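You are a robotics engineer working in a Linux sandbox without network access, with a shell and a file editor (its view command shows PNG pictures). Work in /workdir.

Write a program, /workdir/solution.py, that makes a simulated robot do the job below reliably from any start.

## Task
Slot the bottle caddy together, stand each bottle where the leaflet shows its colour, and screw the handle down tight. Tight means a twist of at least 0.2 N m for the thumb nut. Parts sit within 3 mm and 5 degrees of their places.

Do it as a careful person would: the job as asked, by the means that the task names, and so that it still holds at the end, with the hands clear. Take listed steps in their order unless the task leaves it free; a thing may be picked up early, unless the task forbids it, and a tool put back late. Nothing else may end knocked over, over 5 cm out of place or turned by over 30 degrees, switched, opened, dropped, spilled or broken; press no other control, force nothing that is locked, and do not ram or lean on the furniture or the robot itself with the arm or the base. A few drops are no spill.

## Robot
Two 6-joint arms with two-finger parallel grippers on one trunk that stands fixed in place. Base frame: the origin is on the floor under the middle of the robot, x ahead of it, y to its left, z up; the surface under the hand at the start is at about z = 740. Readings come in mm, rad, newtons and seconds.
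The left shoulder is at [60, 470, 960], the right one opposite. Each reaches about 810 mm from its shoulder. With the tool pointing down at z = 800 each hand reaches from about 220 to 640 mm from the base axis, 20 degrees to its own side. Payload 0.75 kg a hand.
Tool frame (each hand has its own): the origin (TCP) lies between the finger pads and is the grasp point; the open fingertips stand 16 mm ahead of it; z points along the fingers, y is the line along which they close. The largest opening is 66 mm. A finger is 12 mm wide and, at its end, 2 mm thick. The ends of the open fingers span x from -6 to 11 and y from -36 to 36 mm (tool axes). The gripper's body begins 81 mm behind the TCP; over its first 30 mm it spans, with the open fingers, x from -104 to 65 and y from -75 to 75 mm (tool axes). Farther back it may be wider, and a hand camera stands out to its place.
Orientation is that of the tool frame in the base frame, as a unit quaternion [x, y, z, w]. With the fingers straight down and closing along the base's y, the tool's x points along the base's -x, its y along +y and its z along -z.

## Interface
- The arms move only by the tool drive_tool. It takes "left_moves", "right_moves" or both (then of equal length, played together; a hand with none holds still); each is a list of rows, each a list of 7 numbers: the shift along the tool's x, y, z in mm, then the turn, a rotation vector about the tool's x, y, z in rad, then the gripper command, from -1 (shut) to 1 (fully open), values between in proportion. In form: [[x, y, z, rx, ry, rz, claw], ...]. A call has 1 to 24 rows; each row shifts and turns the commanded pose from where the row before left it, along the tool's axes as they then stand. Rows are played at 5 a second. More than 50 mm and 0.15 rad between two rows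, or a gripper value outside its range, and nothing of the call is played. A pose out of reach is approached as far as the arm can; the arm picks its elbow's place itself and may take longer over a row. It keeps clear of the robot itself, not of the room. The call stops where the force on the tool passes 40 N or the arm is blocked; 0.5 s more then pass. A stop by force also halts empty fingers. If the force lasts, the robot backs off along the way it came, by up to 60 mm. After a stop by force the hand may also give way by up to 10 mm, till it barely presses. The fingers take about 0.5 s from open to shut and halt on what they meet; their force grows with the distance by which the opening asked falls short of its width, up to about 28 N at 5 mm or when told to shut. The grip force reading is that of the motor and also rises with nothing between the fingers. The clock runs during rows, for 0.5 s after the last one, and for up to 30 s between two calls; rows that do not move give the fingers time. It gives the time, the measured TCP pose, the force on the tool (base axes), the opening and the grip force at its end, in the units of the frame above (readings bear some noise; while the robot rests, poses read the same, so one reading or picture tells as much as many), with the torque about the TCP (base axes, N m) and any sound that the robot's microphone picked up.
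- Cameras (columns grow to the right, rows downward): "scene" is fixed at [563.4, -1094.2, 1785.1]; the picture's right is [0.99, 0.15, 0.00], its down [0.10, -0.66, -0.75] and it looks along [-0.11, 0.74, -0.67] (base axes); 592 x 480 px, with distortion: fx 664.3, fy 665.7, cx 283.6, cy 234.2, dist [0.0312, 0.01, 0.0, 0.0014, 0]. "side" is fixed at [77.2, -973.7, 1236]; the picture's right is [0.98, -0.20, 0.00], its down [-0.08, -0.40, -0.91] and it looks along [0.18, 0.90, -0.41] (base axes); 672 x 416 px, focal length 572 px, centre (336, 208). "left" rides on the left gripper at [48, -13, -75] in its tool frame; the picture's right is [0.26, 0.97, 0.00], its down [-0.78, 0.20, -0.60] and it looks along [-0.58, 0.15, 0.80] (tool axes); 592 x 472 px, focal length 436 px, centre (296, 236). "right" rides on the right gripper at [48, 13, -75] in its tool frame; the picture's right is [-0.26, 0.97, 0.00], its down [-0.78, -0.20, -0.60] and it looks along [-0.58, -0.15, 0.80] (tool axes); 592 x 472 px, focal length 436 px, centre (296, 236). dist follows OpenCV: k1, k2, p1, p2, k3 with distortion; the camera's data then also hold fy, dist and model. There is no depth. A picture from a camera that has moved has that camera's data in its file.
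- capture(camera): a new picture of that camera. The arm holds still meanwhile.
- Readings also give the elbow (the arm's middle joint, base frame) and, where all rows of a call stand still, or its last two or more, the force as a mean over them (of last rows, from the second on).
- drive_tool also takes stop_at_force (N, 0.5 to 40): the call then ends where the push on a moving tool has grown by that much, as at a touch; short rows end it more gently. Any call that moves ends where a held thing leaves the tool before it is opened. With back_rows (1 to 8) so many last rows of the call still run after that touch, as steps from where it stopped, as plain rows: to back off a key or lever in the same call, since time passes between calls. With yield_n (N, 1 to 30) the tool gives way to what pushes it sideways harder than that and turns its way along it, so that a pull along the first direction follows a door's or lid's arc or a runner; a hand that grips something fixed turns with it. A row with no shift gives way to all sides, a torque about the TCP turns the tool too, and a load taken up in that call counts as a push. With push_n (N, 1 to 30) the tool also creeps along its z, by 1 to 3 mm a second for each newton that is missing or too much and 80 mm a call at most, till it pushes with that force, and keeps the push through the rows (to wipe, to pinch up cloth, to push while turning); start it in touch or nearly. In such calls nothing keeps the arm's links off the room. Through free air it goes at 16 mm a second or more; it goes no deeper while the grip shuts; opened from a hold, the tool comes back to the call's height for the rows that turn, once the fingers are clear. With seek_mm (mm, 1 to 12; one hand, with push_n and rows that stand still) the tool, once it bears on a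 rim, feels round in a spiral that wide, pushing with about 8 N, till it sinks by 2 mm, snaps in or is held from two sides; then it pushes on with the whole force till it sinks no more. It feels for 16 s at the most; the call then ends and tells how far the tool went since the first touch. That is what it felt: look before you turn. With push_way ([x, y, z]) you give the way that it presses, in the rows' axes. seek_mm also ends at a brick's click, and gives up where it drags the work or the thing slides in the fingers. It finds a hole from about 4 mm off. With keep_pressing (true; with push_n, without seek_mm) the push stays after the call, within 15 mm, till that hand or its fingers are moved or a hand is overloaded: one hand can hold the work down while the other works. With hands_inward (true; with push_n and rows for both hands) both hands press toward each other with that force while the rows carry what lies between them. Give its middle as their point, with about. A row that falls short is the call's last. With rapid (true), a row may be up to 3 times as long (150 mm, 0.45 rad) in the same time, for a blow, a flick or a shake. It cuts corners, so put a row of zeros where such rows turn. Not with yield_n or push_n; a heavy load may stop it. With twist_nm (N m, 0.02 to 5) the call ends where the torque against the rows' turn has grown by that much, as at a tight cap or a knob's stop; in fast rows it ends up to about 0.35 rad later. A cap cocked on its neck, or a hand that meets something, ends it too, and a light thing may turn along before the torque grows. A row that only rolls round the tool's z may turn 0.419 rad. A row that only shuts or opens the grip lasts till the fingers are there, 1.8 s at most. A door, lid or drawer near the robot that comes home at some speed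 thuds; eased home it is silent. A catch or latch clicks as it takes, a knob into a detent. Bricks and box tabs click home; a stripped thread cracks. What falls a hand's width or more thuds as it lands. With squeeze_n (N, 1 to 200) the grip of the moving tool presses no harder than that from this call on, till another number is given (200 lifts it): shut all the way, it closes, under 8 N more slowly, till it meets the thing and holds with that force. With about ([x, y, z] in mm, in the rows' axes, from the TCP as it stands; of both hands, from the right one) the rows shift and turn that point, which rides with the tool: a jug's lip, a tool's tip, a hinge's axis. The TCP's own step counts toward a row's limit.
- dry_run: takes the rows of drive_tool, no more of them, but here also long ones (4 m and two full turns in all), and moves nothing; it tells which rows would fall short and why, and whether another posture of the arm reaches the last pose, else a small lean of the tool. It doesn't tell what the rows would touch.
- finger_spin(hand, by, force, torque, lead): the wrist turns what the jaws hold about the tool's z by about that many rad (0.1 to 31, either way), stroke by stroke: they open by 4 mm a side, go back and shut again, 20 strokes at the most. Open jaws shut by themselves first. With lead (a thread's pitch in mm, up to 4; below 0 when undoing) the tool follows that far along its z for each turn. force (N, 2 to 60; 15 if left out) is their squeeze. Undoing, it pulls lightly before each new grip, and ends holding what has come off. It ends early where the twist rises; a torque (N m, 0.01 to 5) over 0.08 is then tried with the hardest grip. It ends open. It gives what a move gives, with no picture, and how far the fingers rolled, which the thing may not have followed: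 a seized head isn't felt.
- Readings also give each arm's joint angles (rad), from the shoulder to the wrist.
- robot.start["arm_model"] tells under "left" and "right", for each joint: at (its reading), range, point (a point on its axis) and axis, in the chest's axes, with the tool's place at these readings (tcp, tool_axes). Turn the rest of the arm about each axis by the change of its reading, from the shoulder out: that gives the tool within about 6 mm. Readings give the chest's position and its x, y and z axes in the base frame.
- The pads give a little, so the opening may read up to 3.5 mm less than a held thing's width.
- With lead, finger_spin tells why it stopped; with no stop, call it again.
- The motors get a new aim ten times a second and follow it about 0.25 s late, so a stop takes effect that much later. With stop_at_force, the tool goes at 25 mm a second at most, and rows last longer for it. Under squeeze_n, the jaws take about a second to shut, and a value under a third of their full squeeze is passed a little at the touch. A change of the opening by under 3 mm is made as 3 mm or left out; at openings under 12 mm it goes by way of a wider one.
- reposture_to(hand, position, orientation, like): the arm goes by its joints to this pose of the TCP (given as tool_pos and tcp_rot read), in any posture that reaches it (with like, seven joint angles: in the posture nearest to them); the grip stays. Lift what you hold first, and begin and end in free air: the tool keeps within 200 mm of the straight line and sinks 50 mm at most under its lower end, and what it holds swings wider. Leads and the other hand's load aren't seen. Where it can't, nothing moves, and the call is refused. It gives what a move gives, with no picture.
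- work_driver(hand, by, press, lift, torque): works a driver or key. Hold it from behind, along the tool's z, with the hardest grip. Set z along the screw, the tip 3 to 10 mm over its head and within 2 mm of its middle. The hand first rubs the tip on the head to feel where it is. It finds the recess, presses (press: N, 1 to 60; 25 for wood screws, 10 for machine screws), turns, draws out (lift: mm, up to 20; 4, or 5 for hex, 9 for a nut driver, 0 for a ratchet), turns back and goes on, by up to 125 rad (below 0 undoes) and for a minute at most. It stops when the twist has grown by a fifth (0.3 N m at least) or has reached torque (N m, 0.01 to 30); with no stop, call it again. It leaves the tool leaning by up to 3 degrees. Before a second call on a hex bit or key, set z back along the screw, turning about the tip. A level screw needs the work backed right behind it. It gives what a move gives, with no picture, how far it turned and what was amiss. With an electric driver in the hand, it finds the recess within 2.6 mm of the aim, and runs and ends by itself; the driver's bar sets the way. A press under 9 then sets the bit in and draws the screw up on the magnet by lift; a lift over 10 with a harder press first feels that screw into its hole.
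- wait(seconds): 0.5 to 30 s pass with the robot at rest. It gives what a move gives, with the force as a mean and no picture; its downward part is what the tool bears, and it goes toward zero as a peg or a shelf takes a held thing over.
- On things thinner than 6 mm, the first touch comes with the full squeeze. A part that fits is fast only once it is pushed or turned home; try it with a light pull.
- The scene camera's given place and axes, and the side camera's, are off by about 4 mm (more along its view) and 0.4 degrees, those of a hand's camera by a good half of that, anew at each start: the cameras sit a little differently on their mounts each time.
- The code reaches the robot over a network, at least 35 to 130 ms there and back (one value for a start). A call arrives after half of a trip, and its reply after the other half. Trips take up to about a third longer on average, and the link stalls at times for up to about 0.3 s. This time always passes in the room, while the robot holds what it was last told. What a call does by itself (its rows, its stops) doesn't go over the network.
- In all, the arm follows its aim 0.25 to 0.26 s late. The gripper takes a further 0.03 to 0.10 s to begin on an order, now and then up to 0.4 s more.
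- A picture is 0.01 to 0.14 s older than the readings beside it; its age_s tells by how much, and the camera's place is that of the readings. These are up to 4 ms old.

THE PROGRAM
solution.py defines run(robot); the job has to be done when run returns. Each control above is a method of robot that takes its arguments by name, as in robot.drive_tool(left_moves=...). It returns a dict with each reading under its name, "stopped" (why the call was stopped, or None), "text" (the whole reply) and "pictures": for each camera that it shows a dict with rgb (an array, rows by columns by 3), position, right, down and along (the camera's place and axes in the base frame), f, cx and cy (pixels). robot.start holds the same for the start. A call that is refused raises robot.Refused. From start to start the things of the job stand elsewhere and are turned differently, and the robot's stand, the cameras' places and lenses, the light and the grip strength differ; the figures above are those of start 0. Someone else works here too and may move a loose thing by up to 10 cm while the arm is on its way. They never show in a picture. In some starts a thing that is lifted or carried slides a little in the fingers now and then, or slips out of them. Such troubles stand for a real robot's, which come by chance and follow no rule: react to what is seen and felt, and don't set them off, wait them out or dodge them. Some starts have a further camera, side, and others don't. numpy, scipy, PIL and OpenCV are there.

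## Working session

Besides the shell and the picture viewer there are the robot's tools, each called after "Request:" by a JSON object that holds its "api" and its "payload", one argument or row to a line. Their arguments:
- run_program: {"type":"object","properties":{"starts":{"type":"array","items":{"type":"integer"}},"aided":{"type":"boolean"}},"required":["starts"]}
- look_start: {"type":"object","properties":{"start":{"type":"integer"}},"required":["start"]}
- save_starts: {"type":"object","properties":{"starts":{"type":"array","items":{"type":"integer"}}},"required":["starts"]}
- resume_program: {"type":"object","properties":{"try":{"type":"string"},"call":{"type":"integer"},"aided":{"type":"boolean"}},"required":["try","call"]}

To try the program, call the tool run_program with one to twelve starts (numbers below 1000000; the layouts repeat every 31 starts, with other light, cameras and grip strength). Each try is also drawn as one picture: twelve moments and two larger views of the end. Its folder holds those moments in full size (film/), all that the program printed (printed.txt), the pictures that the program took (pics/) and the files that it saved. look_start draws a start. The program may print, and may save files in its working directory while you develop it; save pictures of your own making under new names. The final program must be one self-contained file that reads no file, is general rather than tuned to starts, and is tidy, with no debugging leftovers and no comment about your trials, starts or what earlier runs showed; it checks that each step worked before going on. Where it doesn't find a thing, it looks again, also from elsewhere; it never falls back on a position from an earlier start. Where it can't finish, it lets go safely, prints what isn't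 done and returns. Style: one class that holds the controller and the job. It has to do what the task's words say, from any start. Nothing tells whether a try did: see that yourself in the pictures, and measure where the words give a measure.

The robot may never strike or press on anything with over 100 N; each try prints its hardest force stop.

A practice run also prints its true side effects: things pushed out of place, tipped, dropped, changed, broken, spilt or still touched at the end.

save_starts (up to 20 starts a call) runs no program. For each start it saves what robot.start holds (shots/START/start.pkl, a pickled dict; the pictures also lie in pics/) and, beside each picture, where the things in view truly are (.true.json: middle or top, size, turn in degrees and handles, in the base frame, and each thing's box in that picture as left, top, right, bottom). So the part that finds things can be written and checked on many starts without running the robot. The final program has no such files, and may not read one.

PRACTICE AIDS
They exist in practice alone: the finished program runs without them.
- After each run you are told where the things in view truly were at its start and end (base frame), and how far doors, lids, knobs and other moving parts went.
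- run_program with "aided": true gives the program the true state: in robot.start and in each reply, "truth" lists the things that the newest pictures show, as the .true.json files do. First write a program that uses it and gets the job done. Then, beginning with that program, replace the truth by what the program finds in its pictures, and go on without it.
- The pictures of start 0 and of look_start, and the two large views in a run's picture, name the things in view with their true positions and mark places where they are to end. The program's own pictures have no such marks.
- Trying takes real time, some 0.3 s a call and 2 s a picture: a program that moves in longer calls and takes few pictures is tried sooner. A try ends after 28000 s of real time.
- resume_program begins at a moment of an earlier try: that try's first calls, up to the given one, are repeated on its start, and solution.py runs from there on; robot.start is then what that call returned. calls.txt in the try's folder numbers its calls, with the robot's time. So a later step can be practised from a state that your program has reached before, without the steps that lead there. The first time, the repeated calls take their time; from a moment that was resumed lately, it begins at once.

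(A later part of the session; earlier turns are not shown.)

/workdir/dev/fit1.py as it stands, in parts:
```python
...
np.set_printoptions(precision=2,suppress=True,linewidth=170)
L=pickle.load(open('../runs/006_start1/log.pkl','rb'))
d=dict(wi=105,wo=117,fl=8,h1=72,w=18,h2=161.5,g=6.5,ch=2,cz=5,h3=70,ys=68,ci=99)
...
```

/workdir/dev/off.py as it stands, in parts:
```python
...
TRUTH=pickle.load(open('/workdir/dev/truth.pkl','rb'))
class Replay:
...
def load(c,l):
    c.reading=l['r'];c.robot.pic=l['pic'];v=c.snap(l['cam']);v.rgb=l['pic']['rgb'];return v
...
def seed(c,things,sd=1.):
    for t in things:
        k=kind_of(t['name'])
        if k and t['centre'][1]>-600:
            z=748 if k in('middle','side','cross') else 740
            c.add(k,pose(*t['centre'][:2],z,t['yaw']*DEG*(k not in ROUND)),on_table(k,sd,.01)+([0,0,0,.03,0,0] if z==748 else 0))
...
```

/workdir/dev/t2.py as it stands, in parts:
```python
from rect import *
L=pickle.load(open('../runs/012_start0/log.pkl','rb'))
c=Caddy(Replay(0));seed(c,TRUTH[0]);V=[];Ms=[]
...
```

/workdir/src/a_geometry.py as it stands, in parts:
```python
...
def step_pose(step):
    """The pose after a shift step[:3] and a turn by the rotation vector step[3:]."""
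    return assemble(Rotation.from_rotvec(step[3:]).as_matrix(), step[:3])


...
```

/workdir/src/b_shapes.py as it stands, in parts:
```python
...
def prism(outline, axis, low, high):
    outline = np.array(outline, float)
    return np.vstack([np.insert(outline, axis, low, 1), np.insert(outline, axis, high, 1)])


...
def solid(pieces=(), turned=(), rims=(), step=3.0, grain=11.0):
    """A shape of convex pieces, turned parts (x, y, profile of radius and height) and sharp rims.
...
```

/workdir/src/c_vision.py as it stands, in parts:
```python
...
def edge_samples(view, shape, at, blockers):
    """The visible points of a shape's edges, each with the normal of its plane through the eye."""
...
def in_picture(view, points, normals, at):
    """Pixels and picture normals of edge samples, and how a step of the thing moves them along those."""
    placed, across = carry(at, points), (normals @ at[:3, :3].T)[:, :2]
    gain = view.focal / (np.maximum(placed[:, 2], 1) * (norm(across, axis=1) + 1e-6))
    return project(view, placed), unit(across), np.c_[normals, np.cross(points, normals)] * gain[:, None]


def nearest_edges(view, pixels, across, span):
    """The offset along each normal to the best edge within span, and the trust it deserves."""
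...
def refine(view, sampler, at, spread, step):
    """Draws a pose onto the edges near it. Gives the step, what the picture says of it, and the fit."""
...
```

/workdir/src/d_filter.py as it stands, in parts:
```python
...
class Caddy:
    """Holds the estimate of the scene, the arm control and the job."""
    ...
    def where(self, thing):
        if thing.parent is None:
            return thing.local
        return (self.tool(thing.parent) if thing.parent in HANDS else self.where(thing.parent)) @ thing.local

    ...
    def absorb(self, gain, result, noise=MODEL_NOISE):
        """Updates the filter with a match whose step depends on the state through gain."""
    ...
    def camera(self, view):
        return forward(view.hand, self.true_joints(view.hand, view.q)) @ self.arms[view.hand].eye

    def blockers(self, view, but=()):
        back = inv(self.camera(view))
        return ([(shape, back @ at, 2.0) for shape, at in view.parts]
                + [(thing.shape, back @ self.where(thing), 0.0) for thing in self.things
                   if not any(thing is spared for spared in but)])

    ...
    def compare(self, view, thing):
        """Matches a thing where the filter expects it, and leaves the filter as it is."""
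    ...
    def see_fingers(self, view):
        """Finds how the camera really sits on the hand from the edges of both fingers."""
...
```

View /workdir/view/a.png

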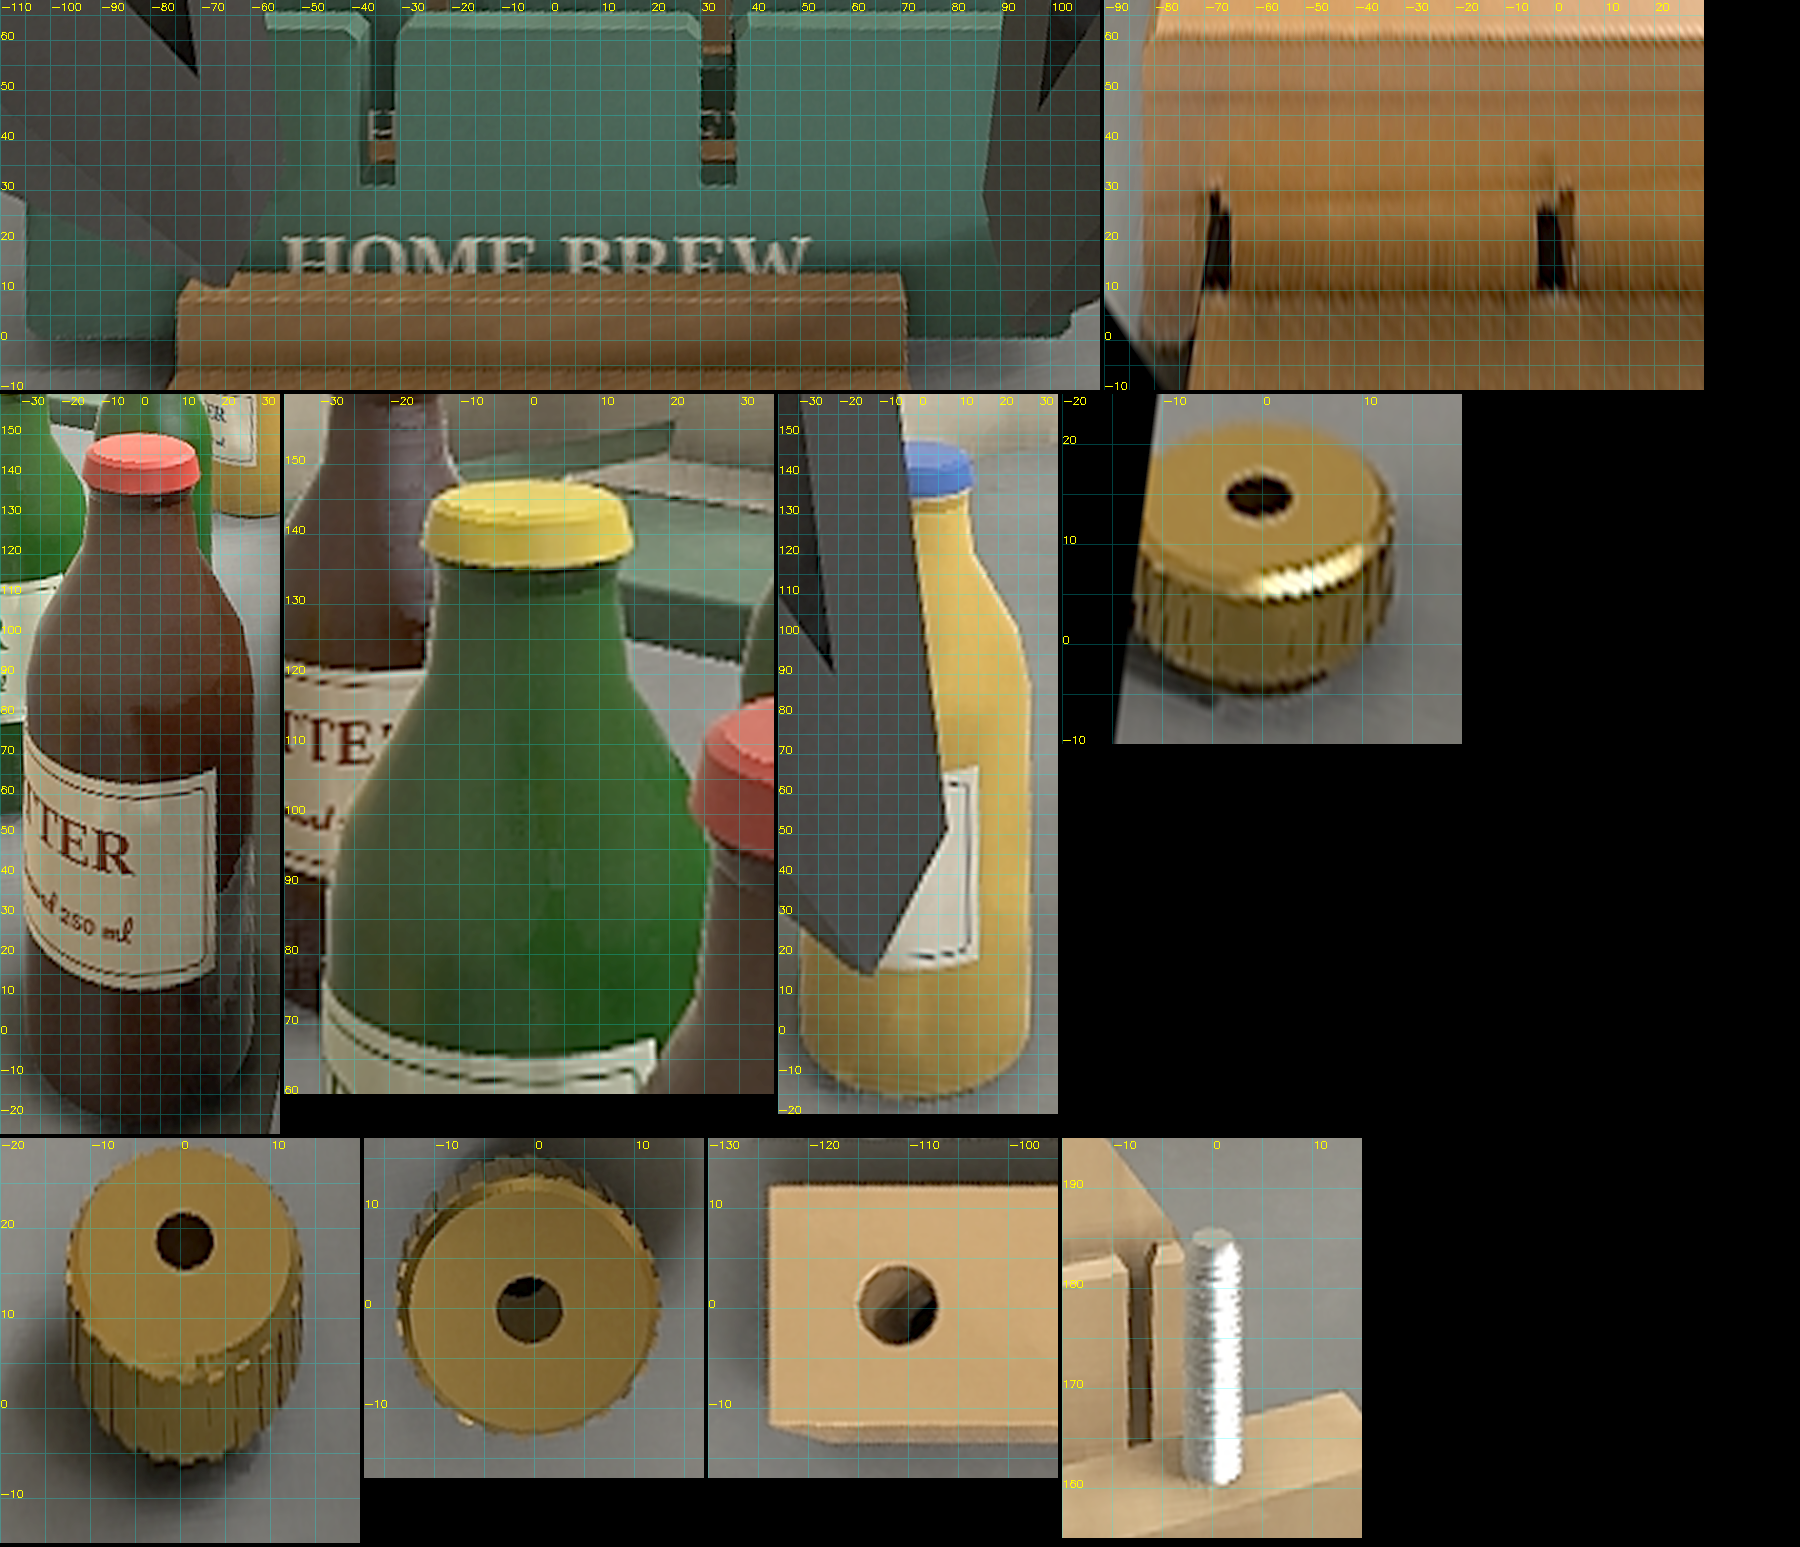

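```bash
cd /workdir/dev; cat > dims.py <<'E'
from rect import *
from scipy.spatial import cKDTree
def fitdims(build,d,obs,rounds=5,minfit=.4,sd=np.array([3,3,3,.02,.02,.02])):
    keys=list(d);S6=np.diag(sd**2+1e-10)
    for it in range(rounds):
        sh=build(d);ps=[build({**d,k:d[k]+.004}) for k in keys];S=np.eye(len(keys))*.5;b=0;fits=[]
        for o in obs:
            v,M,bl=o[:3];r=refine(v,lambda a:edge_samples(v,sh,a,bl),M,S6,o[3] if len(o)>3 else np.zeros(6))
            if not r or r.fit<minfit or r.count<40: continue
            o[3:]=[r.step];M=M@step_pose(r.step);fits.append(r.fit)
            P,N=edge_samples(v,sh,M,bl);u,n,J=in_picture(v,P,N,M);off,tr=nearest_edges(v,u,n,2.5);w=(tr/(1+(off/.7)**2))[:,None]
            Jd=[]
            for p in ps:
                P2,N2=edge_samples(v,p,M,bl);dist,i=cKDTree(np.c_[P2,N2]).query(np.c_[P,N]);Jd.append(np.where(dist<.05,((P2[i]-P)*J[:,:3]).sum(1)/.004,0))
            Jd=np.array(Jd).T;A=J.T@(J*w)+inv(S6);B=J.T@(Jd*w);S+=Jd.T@(Jd*w)-B.T@np.linalg.solve(A,B);b=b+Jd.T@(w[:,0]*off)-B.T@np.linalg.solve(A,J.T@(w[:,0]*off)-inv(S6)@r.step)
        x=np.linalg.solve(S,b)
        for k,e in zip(keys,x): d[k]=round(float(d[k]+np.clip(e*1.3,-1,1)),2)
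    print(len(fits),round(np.mean(fits),3),' '.join(f'{k}={d[k]}±{s:.2f}' for k,s in zip(keys,np.sqrt(np.diag(inv(S)))*.5)))
    return d
def gather(run,start,idx):
    L=pickle.load(open(f'../runs/{run}/log.pkl','rb'));c=Caddy(Replay(start));seed(c,TRUTH[start]);O={}
    for k in range(2):
        for n,i in enumerate(idx):
            v=load(c,L[i])
            if n<3: c.see_fingers(v)
            for t in sorted(c.things,key=lambda t:-t.shape.radius):
                r=c.compare(v,t)
                if r and r.fit>.4 and r.count>50:
                    if k: O.setdefault(t.kind,[]).append([v,inv(c.camera(v))@c.where(t)@step_pose(r.step),c.blockers(v,[t])])
                    c.absorb(r.gain,r)
    return O
if __name__=='__main__':
    O=gather('012_start0',0,range(16));O2=gather('004_start0',0,[10,11,12,13,14]);O3=gather('006_start1',1,range(28))
    def frame(d):
        pieces=[box(-117,117,-82,82,d['z0'],d['fl'])];g=d['g'];ch=d['ch']
        for end in(-1,1):
            pieces.append(prism([(-82,d['fl']),(82,d['fl']),(82,d['h1']),(d['w'],d['h2']),(-d['w'],d['h2']),(-82,d['h1'])],0,end*d['wi'],end*117))
            for side,(a,b) in product((-1,1),((g,68-g),(68+g,d['e']))):
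                pieces.append(np.vstack([box(d['ci'],d['wi'],a,b,d['fl'],d['h3']),box(d['ci']+d['cx'],d['wi'],a+ch,b-ch,d['h4'],d['h4'])[:4]])*[end,side,1])
        return solid(pieces,[(end*d['sx'],0,[(d['sr'],d['h2']),(d['sr'],187)]) for end in(-1,1)],[(end*d['sx'],0,2.3,185.2) for end in(-1,1)],grain=40)
    d=dict(z0=-1,fl=8,h1=72,w=18,h2=162,wi=105,g=3.2,ch=2.8,cx=2.8,ci=99,h3=68.5,h4=72,sx=111,sr=3,e=82)
    fitdims(frame,dict(d),O['frame']+O2['frame'],8,sd=np.array([9,9,9,.03,.03,.03]));fitdims(frame,dict(d),O3['frame'],8,sd=np.array([9,9,9,.03,.03,.03]))
    def board(d,cross):
        half,slots=(d['half'],(-68,0,68)) if cross else (d['half'],(-34,34));g=d['g'];cuts=[-half,*(s+w*g for s in slots for w in(-1,1)),half];H=d['H']
        ol=[[(a+d['cx'],H),(b-d['cx'],H),(b,H-d['cz']),(b,d['m']),(a,d['m']),(a,H-d['cz'])] for a,b in zip(cuts[::2],cuts[1::2])]
        ol.append([(-half,d['m']),(half,d['m']),(half,d['ez']),(half-d['ex'],0),(d['ex']-half,0),(-half,d['ez'])])
        return solid([prism([(x,62-z if cross else z) for x,z in o],1,-d['t'],d['t']) for o in ol],grain=40,step=1.5)
    fitdims(lambda d:board(d,0),dict(half=104.5,g=3.5,cx=2.5,cz=2.5,m=31,H=62,ex=2.5,ez=2.5,t=3),O['side']+O['middle']+O2['side']+O2['middle'])
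    fitdims(lambda d:board(d,1),dict(half=82,g=3.5,cx=2.5,cz=2.5,m=31,H=62,ex=1.5,ez=1.5,t=3),O['cross']+O2['cross'])
    def stand(d): return solid([box(-d['x'],d['x'],-d['y'],d['y'],0,d['f'])]+[box(-d['x'],d['x'],k*38+s*d['a'],k*38+s*d['b'],d['f'],d['h']) for k in range(-2,3) for s in(-1,1)],grain=40)
    fitdims(stand,dict(x=70,y=92,f=8,a=3.5,b=9.5,h=22),O['stand']+O2['stand'])
    fitdims(lambda d:solid([box(-d['x'],d['x'],-d['y'],d['y'],0,d['h'])],rims=[(e*d['sx'],0,d['r'],d['h']) for e in(-1,1)],grain=40,step=1.5),dict(x=124,y=12,h=15,sx=111,r=4),O['handle']+O2['handle']+O3['handle'])
    zs=[4,40,86,94,102,110,118,126,137]
    def bottle(d): return solid([],[(0,0,[(25,0)]+[(d[f'r{z}'],z) for z in zs]+[(d['c0'],137),(d['c1'],143),(12,145)])],[(0,0,d['b'],1),(0,0,d['c0'],d['cz']),(0,0,d['ct'],145)],step=2,grain=40)
    d=dict(zip([f'r{z}' for z in zs],[28,28,28,26.7,24,19.5,14.5,13,12.5]));d.update(c0=14.7,c1=14,b=26.5,cz=137,ct=12.5)
    B=sum((o[k] for o in(O,O3) for k in BOTTLE_PAINTS if k in o),[])
    for o in B: o[1]=o[1]
    fitdims(bottle,d,B,8,sd=np.array([2,2,.7,.005,.005,0]))
    fitdims(lambda d:solid([],[(0,0,[(7,0),(7,d['z']),(d['r'],d['z']),(d['r'],13),(d['t'],14)])],[(0,0,d['t'],14),(0,0,d['h'],14),(0,0,d['r'],d['z'])],1.5,40),dict(z=4,r=13,t=12,h=3.3),O['nut']+O3['nut'],8,.3,sd=np.array([2,2,.7,.005,.005,0]))
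E
time python3 dims.py
```

```text
12 0.87 z0=-0.3±0.29 fl=8.24±0.29 h1=72.49±0.29 w=18.03±0.03 h2=161.5±0.28 wi=104.93±0.03 g=3.44±0.02 ch=2.46±0.07 cx=1.93±0.05 ci=99.04±0.03 h3=68.32±0.28 h4=72.44±0.28 sx=110.67±0.08 sr=2.7±0.03 e=82.08±0.03
28 0.745 z0=0.26±0.28 fl=8.04±0.27 h1=72.44±0.27 w=18.0±0.02 h2=161.55±0.28 wi=104.7±0.02 g=3.23±0.01 ch=2.65±0.03 cx=2.18±0.02 ci=98.81±0.02 h3=68.47±0.27 h4=72.61±0.27 sx=110.91±0.04 sr=3.0±0.02 e=81.99±0.02
29 0.848 half=104.2±0.03 g=3.66±0.01 cx=2.36±0.02 cz=2.7±0.04 m=30.59±0.08 H=62.24±0.09 ex=2.53±0.33 ez=2.36±0.29 t=2.94±0.00
22 0.899 half=81.7±0.02 g=3.65±0.01 cx=3.15±0.54 cz=1.74±0.31 m=30.49±0.07 H=61.39±0.27 ex=2.11±0.04 ez=3.06±0.08 t=2.97±0.01
11 0.795 x=70.0±0.04 y=91.88±0.04 f=7.53±0.06 a=3.76±0.01 b=9.78±0.01 h=21.55±0.08
25 0.893 x=124.16±0.17 y=12.05±0.02 h=14.25±0.04 sx=111.22±0.16 r=3.35±0.03
36 0.694 r4=27.44±0.04 r40=28.22±0.03 r86=27.79±0.03 r94=26.77±0.04 r102=24.15±0.05 r110=19.46±0.05 r118=14.72±0.04 r126=13.12±0.04 r137=12.39±0.08 c0=14.9±0.03 c1=13.74±0.06 b=26.22±0.05 cz=138.46±0.03 ct=12.05±0.03
21 0.626 z=5.31±0.06 r=12.91±0.02 t=12.36±0.02 h=2.31±0.03
real	1m16.577s
user	1m15.963s
sys	0m0.896s
```

```bash
cd /workdir && ls -la . src dev runs | head -100 && wc -l src/* dev/*.py && cat src/a_geometry.py
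```

```text
.:
total 44
drwxr-xr-x  9 agent agent 4096 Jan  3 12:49 .
drwxr-xr-x 22 root  root  4096 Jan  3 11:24 ..
drwxr-xr-x  2 agent agent 4096 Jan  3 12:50 dev
drwxr-xr-x  2 agent agent 4096 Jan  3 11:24 pics
drwxr-xr-x 18 agent agent 4096 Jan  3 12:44 runs
drwxr-xr-x 42 agent agent 4096 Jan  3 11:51 shots
-rw-r--r--  1 agent agent 5561 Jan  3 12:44 solution.py
drwxr-xr-x  2 agent agent 4096 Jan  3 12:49 src
drwxr-xr-x  3 agent agent 4096 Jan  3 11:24 start0
drwxr-xr-x  2 agent agent 4096 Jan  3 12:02 view

dev:
total 721500
drwxr-xr-x 2 agent agent      4096 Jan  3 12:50 .
drwxr-xr-x 9 agent agent      4096 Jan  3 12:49 ..
-rw-r--r-- 1 agent agent      1560 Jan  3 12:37 an1.py
-rw-r--r-- 1 agent agent       568 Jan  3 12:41 an2.py
-rw-r--r-- 1 agent agent      1023 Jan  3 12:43 an3.py
-rw-r--r-- 1 agent agent      3580 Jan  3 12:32 base0.py
-rw-r--r-- 1 agent agent      4983 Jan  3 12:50 dims.py
-rw-r--r-- 1 agent agent      4774 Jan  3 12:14 fit1.pkl
-rw-r--r-- 1 agent agent      3263 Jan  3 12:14 fit1.py
-rw-r--r-- 1 agent agent      4460 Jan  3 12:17 fit2.pkl
-rw-r--r-- 1 agent agent      6099 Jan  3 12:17 fit2.py
-rw-r--r-- 1 agent agent      6217 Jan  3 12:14 geo0.py
-rw-r--r-- 1 agent agent      1419 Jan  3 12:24 lay.py
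-rw-r--r-- 1 agent agent      1796 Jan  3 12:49 off.py
-rw-r--r-- 1 agent agent      1452 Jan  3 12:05 p1.py
-rw-r--r-- 1 agent agent      1028 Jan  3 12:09 p2.py
-rw-r--r-- 1 agent agent       420 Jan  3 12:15 p3.py
-rw-r--r-- 1 agent agent      1695 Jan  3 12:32 p4.py
-rw-r--r-- 1 agent agent      1290 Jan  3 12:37 p5.py
-rw-r--r-- 1 agent agent      1981 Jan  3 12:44 p6.py
-rw-r--r-- 1 agent agent      1446 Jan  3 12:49 rect.py
-rw-r--r-- 1 agent agent       545 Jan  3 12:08 sheet.py
-rw-r--r-- 1 agent agent 371869638 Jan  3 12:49 t1.pkl
-rw-r--r-- 1 agent agent       819 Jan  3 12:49 t1.py
-rw-r--r-- 1 agent agent 366714474 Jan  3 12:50 t2.pkl
-rw-r--r-- 1 agent agent      1715 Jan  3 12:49 t2.py
-rw-r--r-- 1 agent agent     99612 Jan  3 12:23 truth.pkl

runs:
total 72
drwxr-xr-x 18 agent agent 4096 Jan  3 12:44 .
drwxr-xr-x  9 agent agent 4096 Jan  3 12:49 ..
drwxr-xr-x  4 agent agent 4096 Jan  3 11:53 003_start0
drwxr-xr-x  4 agent agent 4096 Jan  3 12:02 004_start0
drwxr-xr-x  4 agent agent 4096 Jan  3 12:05 005_start1
drwxr-xr-x  4 agent agent 4096 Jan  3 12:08 006_start1
drwxr-xr-x  4 agent agent 4096 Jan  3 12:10 007_start1
drwxr-xr-x  4 agent agent 4096 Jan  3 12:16 008_start0
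drwxr-xr-x  4 agent agent 4096 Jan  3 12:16 008_start1
drwxr-xr-x  4 agent agent 4096 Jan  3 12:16 008_start2
drwxr-xr-x  4 agent agent 4096 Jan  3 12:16 008_start3
drwxr-xr-x  4 agent agent 4096 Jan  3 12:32 009_start0
drwxr-xr-x  4 agent agent 4096 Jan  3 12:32 009_start31
drwxr-xr-x  4 agent agent 4096 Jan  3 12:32 009_start62
drwxr-xr-x  4 agent agent 4096 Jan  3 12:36 010_start0
drwxr-xr-x  4 agent agent 4096 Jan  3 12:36 010_start62
drwxr-xr-x  4 agent agent 4096 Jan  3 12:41 011_start0
drwxr-xr-x  4 agent agent 4096 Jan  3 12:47 012_start0

src:
total 52
drwxr-xr-x 2 agent agent  4096 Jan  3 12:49 .
drwxr-xr-x 9 agent agent  4096 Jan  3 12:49 ..
-rw-r--r-- 1 agent agent  4685 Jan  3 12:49 a_geometry.py
-rw-r--r-- 1 agent agent 10565 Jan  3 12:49 b_shapes.py
-rw-r--r-- 1 agent agent 10544 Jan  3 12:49 c_vision.py
-rw-r--r-- 1 agent agent  9606 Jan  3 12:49 d_filter.py
  132 src/a_geometry.py
  205 src/b_shapes.py
  193 src/c_vision.py
  191 src/d_filter.py
   27 dev/an1.py
   11 dev/an2.py
   25 dev/an3.py
   68 dev/base0.py
   59 dev/dims.py
   57 dev/fit1.py
  103 dev/fit2.py
  115 dev/geo0.py
   21 dev/lay.py
   32 dev/off.py
   26 dev/p1.py
   21 dev/p2.py
   11 dev/p3.py
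   32 dev/p4.py
   28 dev/p5.py
   31 dev/p6.py
   25 dev/rect.py
   12 dev/sheet.py
   16 dev/t1.py
   26 dev/t2.py
 1467 total
"""Slots the bottle caddy together, fills it as the leaflet shows, and screws the handle down.

The hand cameras match shape models to their pictures. One Kalman filter holds the places of all
things together with the errors of both arms, so that each look improves both. Lengths are in mm.
"""
from functools import cache
from itertools import product
from types import SimpleNamespace

import cv2
import numpy as np
from numpy.linalg import inv, norm
from scipy.spatial import ConvexHull
from scipy.spatial.transform import Rotation

TABLE = 740.0
HANDS = ("left", "right")
OTHER = {"left": "right", "right": "left"}
SHOULDER = {"left": np.array([60.0, 470, 960]), "right": np.array([60.0, -470, 960])}
JOINT_SIGNS = {"left": np.array([-1, 1, 1, -1, 1, -1]), "right": np.ones(6)}
UPPER_ARM, ELBOW_BEND, FOREARM, HAND = np.hypot(59.55, 300), np.arctan2(59.55, 300), 300.0, 199.7
JOINT_LOW = np.array([-2.2, -1.3, 0.42, -2.6, 0.2, -2.96])
JOINT_HIGH = np.array([2.2, 1.17, 2.75, 2.6, 2.14, 2.96])
STIFFNESS = np.array([43.0, 290, 200, 12, 130, 10])
OPENING = 66.0
DEG = np.pi / 180
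UP = np.array([0.0, 0, 1])


# ---------------------------------------------------------------- poses and kinematics

def pose(x=0.0, y=0.0, z=0.0, yaw=0.0, pitch=0.0, roll=0.0):
    """The pose at a place, turned about z, then about its own y, then about its own x."""
    (cz, cy, cx), (sz, sy, sx) = np.cos([yaw, pitch, roll]), np.sin([yaw, pitch, roll])
    return np.array([[cz * cy, cz * sy * sx - sz * cx, cz * sy * cx + sz * sx, x],
                     [sz * cy, sz * sy * sx + cz * cx, sz * sy * cx - cz * sx, y],
                     [-sy, cy * sx, cy * cx, z],
                     [0, 0, 0, 1]])


def assemble(turn, place):
    out = np.eye(4)
    out[:3, :3], out[:3, 3] = turn, place
    return out


def step_pose(step):
    """The pose after a shift step[:3] and a turn by the rotation vector step[3:]."""
    return assemble(Rotation.from_rotvec(step[3:]).as_matrix(), step[:3])


def step_between(first, second):
    change = inv(first) @ second
    return np.r_[change[:3, 3], Rotation.from_matrix(change[:3, :3]).as_rotvec()]


def blend(first, second, part):
    return first @ step_pose(step_between(first, second) * part)


def raised(at, height):
    return pose(z=height) @ at


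def carry(at, points):
    return np.asarray(points) @ at[:3, :3].T + at[:3, 3]


def heading(at):
    return np.arctan2(at[1, 0], at[0, 0])


def tilt(at):
    return np.arccos(np.clip(at[2, 2], -1, 1))


def wrap(angle, period=2 * np.pi):
    return (angle + period / 2) % period - period / 2


def unit(vectors):
    return vectors / (norm(vectors, axis=-1, keepdims=True) + 1e-12)


def adjoint(at):
    """Takes a small step in a pose's own axes to a twist about the origin."""
    turn = at[:3, :3]
    return np.block([[turn, np.cross(at[:3, 3], turn.T).T], [np.zeros((3, 3)), turn]])


def pointing(yaw, lean=0.0, roll=0.0):
    """A tool that points down with its camera facing yaw, its fingers leaning that way by lean."""
    return pose(yaw=yaw, pitch=-lean, roll=roll) @ pose(pitch=np.pi)


def links(hand, q):
    """The frame at each joint, from the shoulder out, and last the tool."""
    base = pose(*SHOULDER[hand], yaw=q[0])
    upper = base @ pose(pitch=q[1] + ELBOW_BEND)
    fore = upper @ pose(z=UPPER_ARM, pitch=q[2] - ELBOW_BEND)
    rolled = fore @ pose(z=FOREARM, yaw=q[3])
    wrist = rolled @ pose(pitch=q[4])
    return base, upper, fore, rolled, wrist, wrist @ pose(z=HAND, yaw=q[5])


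def forward(hand, q):
    return links(hand, q)[5]


def joint_twists(hand, q):
    frames = links(hand, q)
    axes = np.array([frame[:3, axis] for frame, axis in zip(frames, (2, 1, 1, 2, 1, 2))])
    return np.hstack([np.cross([frame[:3, 3] for frame in frames], axes), axes]).T


def inverse(hand, tool):
    """Joint angles for a tool pose; beyond reach they stretch the arm toward it."""
    wrist = tool[:3, 3] - HAND * tool[:3, 2] - SHOULDER[hand]
    bend = np.arccos(np.clip((wrist @ wrist - UPPER_ARM ** 2 - FOREARM ** 2) / (2 * UPPER_ARM * FOREARM), -1, 1))
    swing = np.arctan2(wrist[1], wrist[0])
    rise = (np.arctan2(np.hypot(wrist[0], wrist[1]), wrist[2])
            - np.arctan2(FOREARM * np.sin(bend), UPPER_ARM + FOREARM * np.cos(bend)))
    rest = pose(yaw=swing, pitch=rise + bend)[:3, :3].T @ tool[:3, :3]
    return np.array([swing, rise - ELBOW_BEND, bend + ELBOW_BEND, np.arctan2(rest[1, 2], rest[0, 2]),
                     np.arccos(np.clip(rest[2, 2], -1, 1)), np.arctan2(rest[2, 1], -rest[2, 0])])


def slack(q):
    """How far the joint angles stay inside their working range."""
    return min((q - JOINT_LOW).min(), (JOINT_HIGH - q).min())
```

```bash
cd /workdir && cat src/b_shapes.py
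```

```text
# ---------------------------------------------------------------- shapes

def prism(outline, axis, low, high):
    outline = np.array(outline, float)
    return np.vstack([np.insert(outline, axis, low, 1), np.insert(outline, axis, high, 1)])


def box(x0, x1, y0, y1, z0, z1):
    return prism([(x0, y0), (x1, y0), (x1, y1), (x0, y1)], 2, z0, z1)


def ring(x, y, radius, z, count):
    angle = np.arange(count) * 2 * np.pi / count
    return np.c_[x + radius * np.cos(angle), y + radius * np.sin(angle), np.full(count, z)]


def facets(corners):
    planes = ConvexHull(corners).equations
    return planes[np.unique(planes.round(4) + 0.0, axis=0, return_index=True)[1]]


def depths(planes, points):
    """Signed distance, never too large, from each point to the nearest of some convex pieces."""
    return (planes[:, :, :3] @ points.T + planes[:, :, 3:]).max(1).min(0)


def solid(pieces=(), turned=(), rims=(), step=3.0, grain=11.0):
    """A shape of convex pieces, turned parts (x, y, profile of radius and height) and sharp rims.

    It holds planes for hiding and clearance, samples of its edges and outlines, and skin points.
    """
    rng = np.random.default_rng(0)
    frusta, outline = [], []
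    for x, y, profile in turned:
        for (r0, z0), (r1, z1) in zip(profile, profile[1:]):
            if z1 > z0:
                frusta.append(np.vstack([ring(x, y, r0, z0, 12), ring(x, y, r1, z1, 12)]))
                count = round(np.hypot(r1 - r0, z1 - z0) / step)
                outline += [(x, y, r0 + (r1 - r0) * part, z0 + (z1 - z0) * part, (r0 - r1) / (z1 - z0))
                            for part in (np.arange(count) + 0.5) / max(count, 1)]
    hulls = [*pieces, *frusta]
    planes = [facets(corners) for corners in hulls]
    points, ways = [np.zeros((0, 3))], [np.zeros((0, 3))]
    for corners, faces in zip(pieces, planes):
        on = np.abs(corners @ faces[:, :3].T + faces[:, 3]) < 1e-4
        for i, j in zip(*np.nonzero(np.triu(on.astype(int) @ on.T >= 2, 1))):
            count = int(norm(corners[j] - corners[i]) / step)
            points.append(corners[i] + np.outer(np.arange(count) + 0.5, corners[j] - corners[i]) / max(count, 1))
            ways.append(np.tile(unit(corners[j] - corners[i]), (count, 1)))
    most = max(map(len, planes))
    planes = np.array([np.resize(faces, (most, 4)) for faces in planes])
    points, ways = np.vstack(points), np.vstack(ways)
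    side = unit(np.cross(ways, [0.3, 0.5, 0.81]))
    buried = [depths(planes, points + 0.3 * (side * np.cos(a) + np.cross(ways, side) * np.sin(a))) < 1e-6
              for a in np.arange(0, 360, 10) * DEG]
    sharp = np.mean(buried, 0) < 0.45
    points, ways = points[sharp], ways[sharp]
    for x, y, radius, z in rims:
        circle = ring(x, y, radius, z, max(12, int(2 * np.pi * radius / step)))
        points, ways = np.vstack([points, circle]), np.vstack([ways, unit(np.cross(UP, circle - [x, y, z]))])
    skin = []
    for corners in hulls:
        triangles = corners[ConvexHull(corners).simplices]
        areas = norm(np.cross(triangles[:, 1] - triangles[:, 0], triangles[:, 2] - triangles[:, 0]), axis=1) / 2
        chosen = np.searchsorted(np.cumsum(areas), np.arange(grain ** 2 / 2, areas.sum(), grain ** 2))
        skin.append(np.einsum("nk,nki->ni", rng.dirichlet([1, 1, 1], len(chosen)), triangles[chosen]))
    corners = np.vstack(hulls)
    middle = (corners.min(0) + corners.max(0)) / 2
    skin = rng.permutation(np.vstack(skin))
    return SimpleNamespace(planes=planes, points=points, ways=ways, outline=np.reshape(outline, (-1, 5)), skin=skin,
                           corners=corners, middle=middle, radius=norm(corners - middle, axis=1).max(), paints=[],
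                           feelers=np.vstack([skin, points[::max(1, int(grain / step))]]))


def painted(shape, *paints):
    """Adds colour probes, each given as a paint's name and the heights between which it lies."""
    for name, low, high in paints:
        points = shape.middle + 0.9 * (shape.skin - shape.middle) if shape.radius < 40 else shape.skin
        shape.paints.append((name, points[(points[:, 2] >= low) & (points[:, 2] <= high)][:60]))
    return shape


FLOOR, WALL_TOP, STUD_TOP, STUD_X, CLEAT_TOP = 8.0, 162.0, 188.0, 111.0, 72.0
CELL, BOARD_HEIGHT, HANDLE_HEIGHT, NUT_HEIGHT, BOTTLE_HEIGHT = 68.0, 62.0, 15.0, 14.0, 145.0
STAND_PITCH = 38.0
BOTTLE_PAINTS = {"cider": ("yellow", "cider"), "bitter": ("red", "bitter"), "ginger": ("blue", "ginger")}


def frame_shape():
    pieces = [box(-117, 117, -82, 82, 0, FLOOR)]
    gable = [(-82, FLOOR), (82, FLOOR), (82, 72), (18, WALL_TOP), (-18, WALL_TOP), (-82, 72)]
    for end in (-1, 1):
        pieces.append(prism(gable, 0, end * 105, end * 117))
        for side, (a, b) in product((-1, 1), ((3.2, CELL - 3.2), (CELL + 3.2, 82))):
            cleat = np.vstack([box(99, 105, a, b, FLOOR, CLEAT_TOP - 3.5),
                               box(101.8, 102.2, a + 2.8, b - 2.8, CLEAT_TOP, CLEAT_TOP)[:4]])
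            pieces.append(cleat * [end, side, 1])
    studs = [(end * STUD_X, 0, [(3, WALL_TOP), (3, STUD_TOP - 1), (2.2, STUD_TOP)]) for end in (-1, 1)]
    return painted(solid(pieces, studs, grain=14), ("wood", 0, WALL_TOP))


def board_shape(kind):
    """A board with its origin under its middle. Cross boards are slotted from below, others from above."""
    cross = kind == "cross"
    half, slots = (82, (-CELL, 0, CELL)) if cross else (104.5, (-CELL / 2, CELL / 2))
    cuts = [-half, *(slot + way * 3.2 for slot in slots for way in (-1, 1)), half]
    outlines = [[(a + 2.5, 62), (b - 2.5, 62), (b, 59.5), (b, 31), (a, 31), (a, 59.5)]
                for a, b in zip(cuts[::2], cuts[1::2])]
    ease = 0.01 if cross else 2.5
    outlines.append([(-half, 31), (half, 31), (half, ease), (half - ease, 0), (ease - half, 0), (-half, ease)])
    pieces = [prism([(x, BOARD_HEIGHT - z if cross else z) for x, z in outline], 1, -3, 3) for outline in outlines]
    return painted(solid(pieces), ({"cross": "brown", "side": "green", "middle": "wood"}[kind], 36, 60))


def stand_shape():
    ribs = [box(-70, 70, k * STAND_PITCH + side * 3.5, k * STAND_PITCH + side * 9.5, 8, 22)
            for k in range(-2, 3) for side in (-1, 1)]
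    return solid([box(-70, 70, -92, 92, 0, 8), *ribs], grain=25)


def bottle_shape(kind):
    profile = [(25, 0), (28, 3), (28, 92), (26, 100), (21, 109), (15, 119), (13, 127), (13, 136),
               (15, 136), (15, 143), (13.5, BOTTLE_HEIGHT)]
    cap, glass = BOTTLE_PAINTS[kind]
    shape = solid([], [(0, 0, profile)], [(0, 0, 26.5, 1), (0, 0, 15, 136), (0, 0, 14.5, 144)], grain=9)
    return painted(shape, (cap, 138, 146), (glass, 80, 115))


@cache
def shape_of(kind):
    if kind in BOTTLE_PAINTS:
        return bottle_shape(kind)
    if kind in ("middle", "side", "cross"):
        return board_shape(kind)
    if kind == "handle":
        holes = [(end * STUD_X, 0, 4, z) for end in (-1, 1) for z in (0, HANDLE_HEIGHT)]
        return painted(solid([box(-124, 124, -12, 12, 0, HANDLE_HEIGHT)], rims=holes), ("wood", 1, 16))
    if kind == "nut":
        rims = [(0, 0, 12.5, NUT_HEIGHT), (0, 0, 3, NUT_HEIGHT), (0, 0, 12.5, 4)]
        return painted(solid([], [(0, 0, [(7, 0), (7, 4), (13, 4), (13, NUT_HEIGHT)])], rims, 2, 6), ("brass", 4, 15))
    if kind == "leaflet":
        return solid([prism([(0, 0), (3, 0), (100, 265), (97, 265)], 0, -210, 210)], step=6, grain=40)
    return {"frame": frame_shape, "stand": stand_shape}[kind]()


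@cache
def finger_shape(side):
    """A finger with its pad in the plane y = 0, and the edges of it that its own camera sees."""
    def section(z, x0, x1, y0, y1):
        return box(x0, x1, side * y0, side * y1, z, z)[:4]
    waist, heel = section(-12, -12, 14, 0, 14), section(-50, -25, 22, 6, 30)
    shape = solid([np.vstack([section(16, -2, 8.5, 0, 2.5), waist]), np.vstack([waist, heel]),
                   np.vstack([heel, section(-81, -18, 18, 8, 30)])], step=8, grain=12)
    lines = [((8.554, 2.94, 14), (15.853, 18.403, -22), 24), ((-2.246, 0.109, 14), (-17.305, 4.27, -28), 24),
             ((4, -0.087, 15.857), (-3, -0.029, 15.62), 6)]
    shape.marks = np.vstack([np.linspace(a, b, count) for a, b, count in lines]) * [1, side, 1]
    shape.mark_ways = unit(np.vstack([[np.subtract(b, a)] * count for a, b, count in lines]) * [1, side, 1])
    return shape


@cache
def arm_shapes(hand):
    """Upper arm, forearm, wrist and gripper body, in the frames that links() gives."""
    y = -13 if hand == "left" else 12
    gripper = [box(-18, 18, -75, 75, -110, -81), box(-26, 22, -26, 26, -155, -110),
               box(-104, -26, -22, 22, -150, -100), box(18, 65, y - 11, y + 11, -100, -72)]
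    return [solid(pieces, step=grain, grain=grain) for pieces, grain in (
        ([box(-70, 30, -35, 35, 0, 330)], 60), ([box(-25, 25, -35, 35, -25, 300)], 35),
        ([box(-28, 28, -32, 32, -25, 50)], 25), (gripper, 14))]


def arm_parts(hand, q, width):
    """The shapes of an arm with their poses, the gripper's body and the two fingers last."""
    frames = links(hand, q)
    parts = list(zip(arm_shapes(hand), (frames[1], frames[2], frames[4], frames[5])))
    return parts + [(finger_shape(side), frames[5] @ pose(y=side * width / 2)) for side in (-1, 1)]


def hides(shape, points, eye, margin=-0.08):
    """Which points the shape hides from the eye, all given in the shape's own frame."""
    ray = eye - points
    along = np.clip(((shape.middle - points) * ray).sum(1) / (ray * ray).sum(1), 0, 1)
    hidden = norm(points + along[:, None] * ray - shape.middle, axis=1) < shape.radius + 2
    if hidden.any():
        near = shape.planes[:, :, :3] @ points[hidden].T + shape.planes[:, :, 3:] - margin
        far = (shape.planes[:, :, :3] @ eye + shape.planes[:, :, 3] - margin)[:, :, None]
        crossing = near / (near - far + 1e-12)
        enter = np.where(near > 0, np.where(far > 0, 2, crossing), 0).max(1)
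        leave = np.where((far > 0) & (near <= 0), crossing, 1).min(1)
        hidden[hidden] = (enter < leave).any(0)
    return hidden


def clearance(points, obstacles, enough=40.0):
    """The least distance from points to obstacles (shapes with poses), up to enough."""
    least = enough
    for shape, at in obstacles:
        local = (points - at[:3, 3]) @ at[:3, :3]
        bounds = np.maximum(shape.corners.min(0) - local, local - shape.corners.max(0)).max(1)
        close = bounds < max(least, 0)
        if close.any():
            least = min(least, np.maximum(depths(shape.planes, local[close]), bounds[close]).min())
    return least
```

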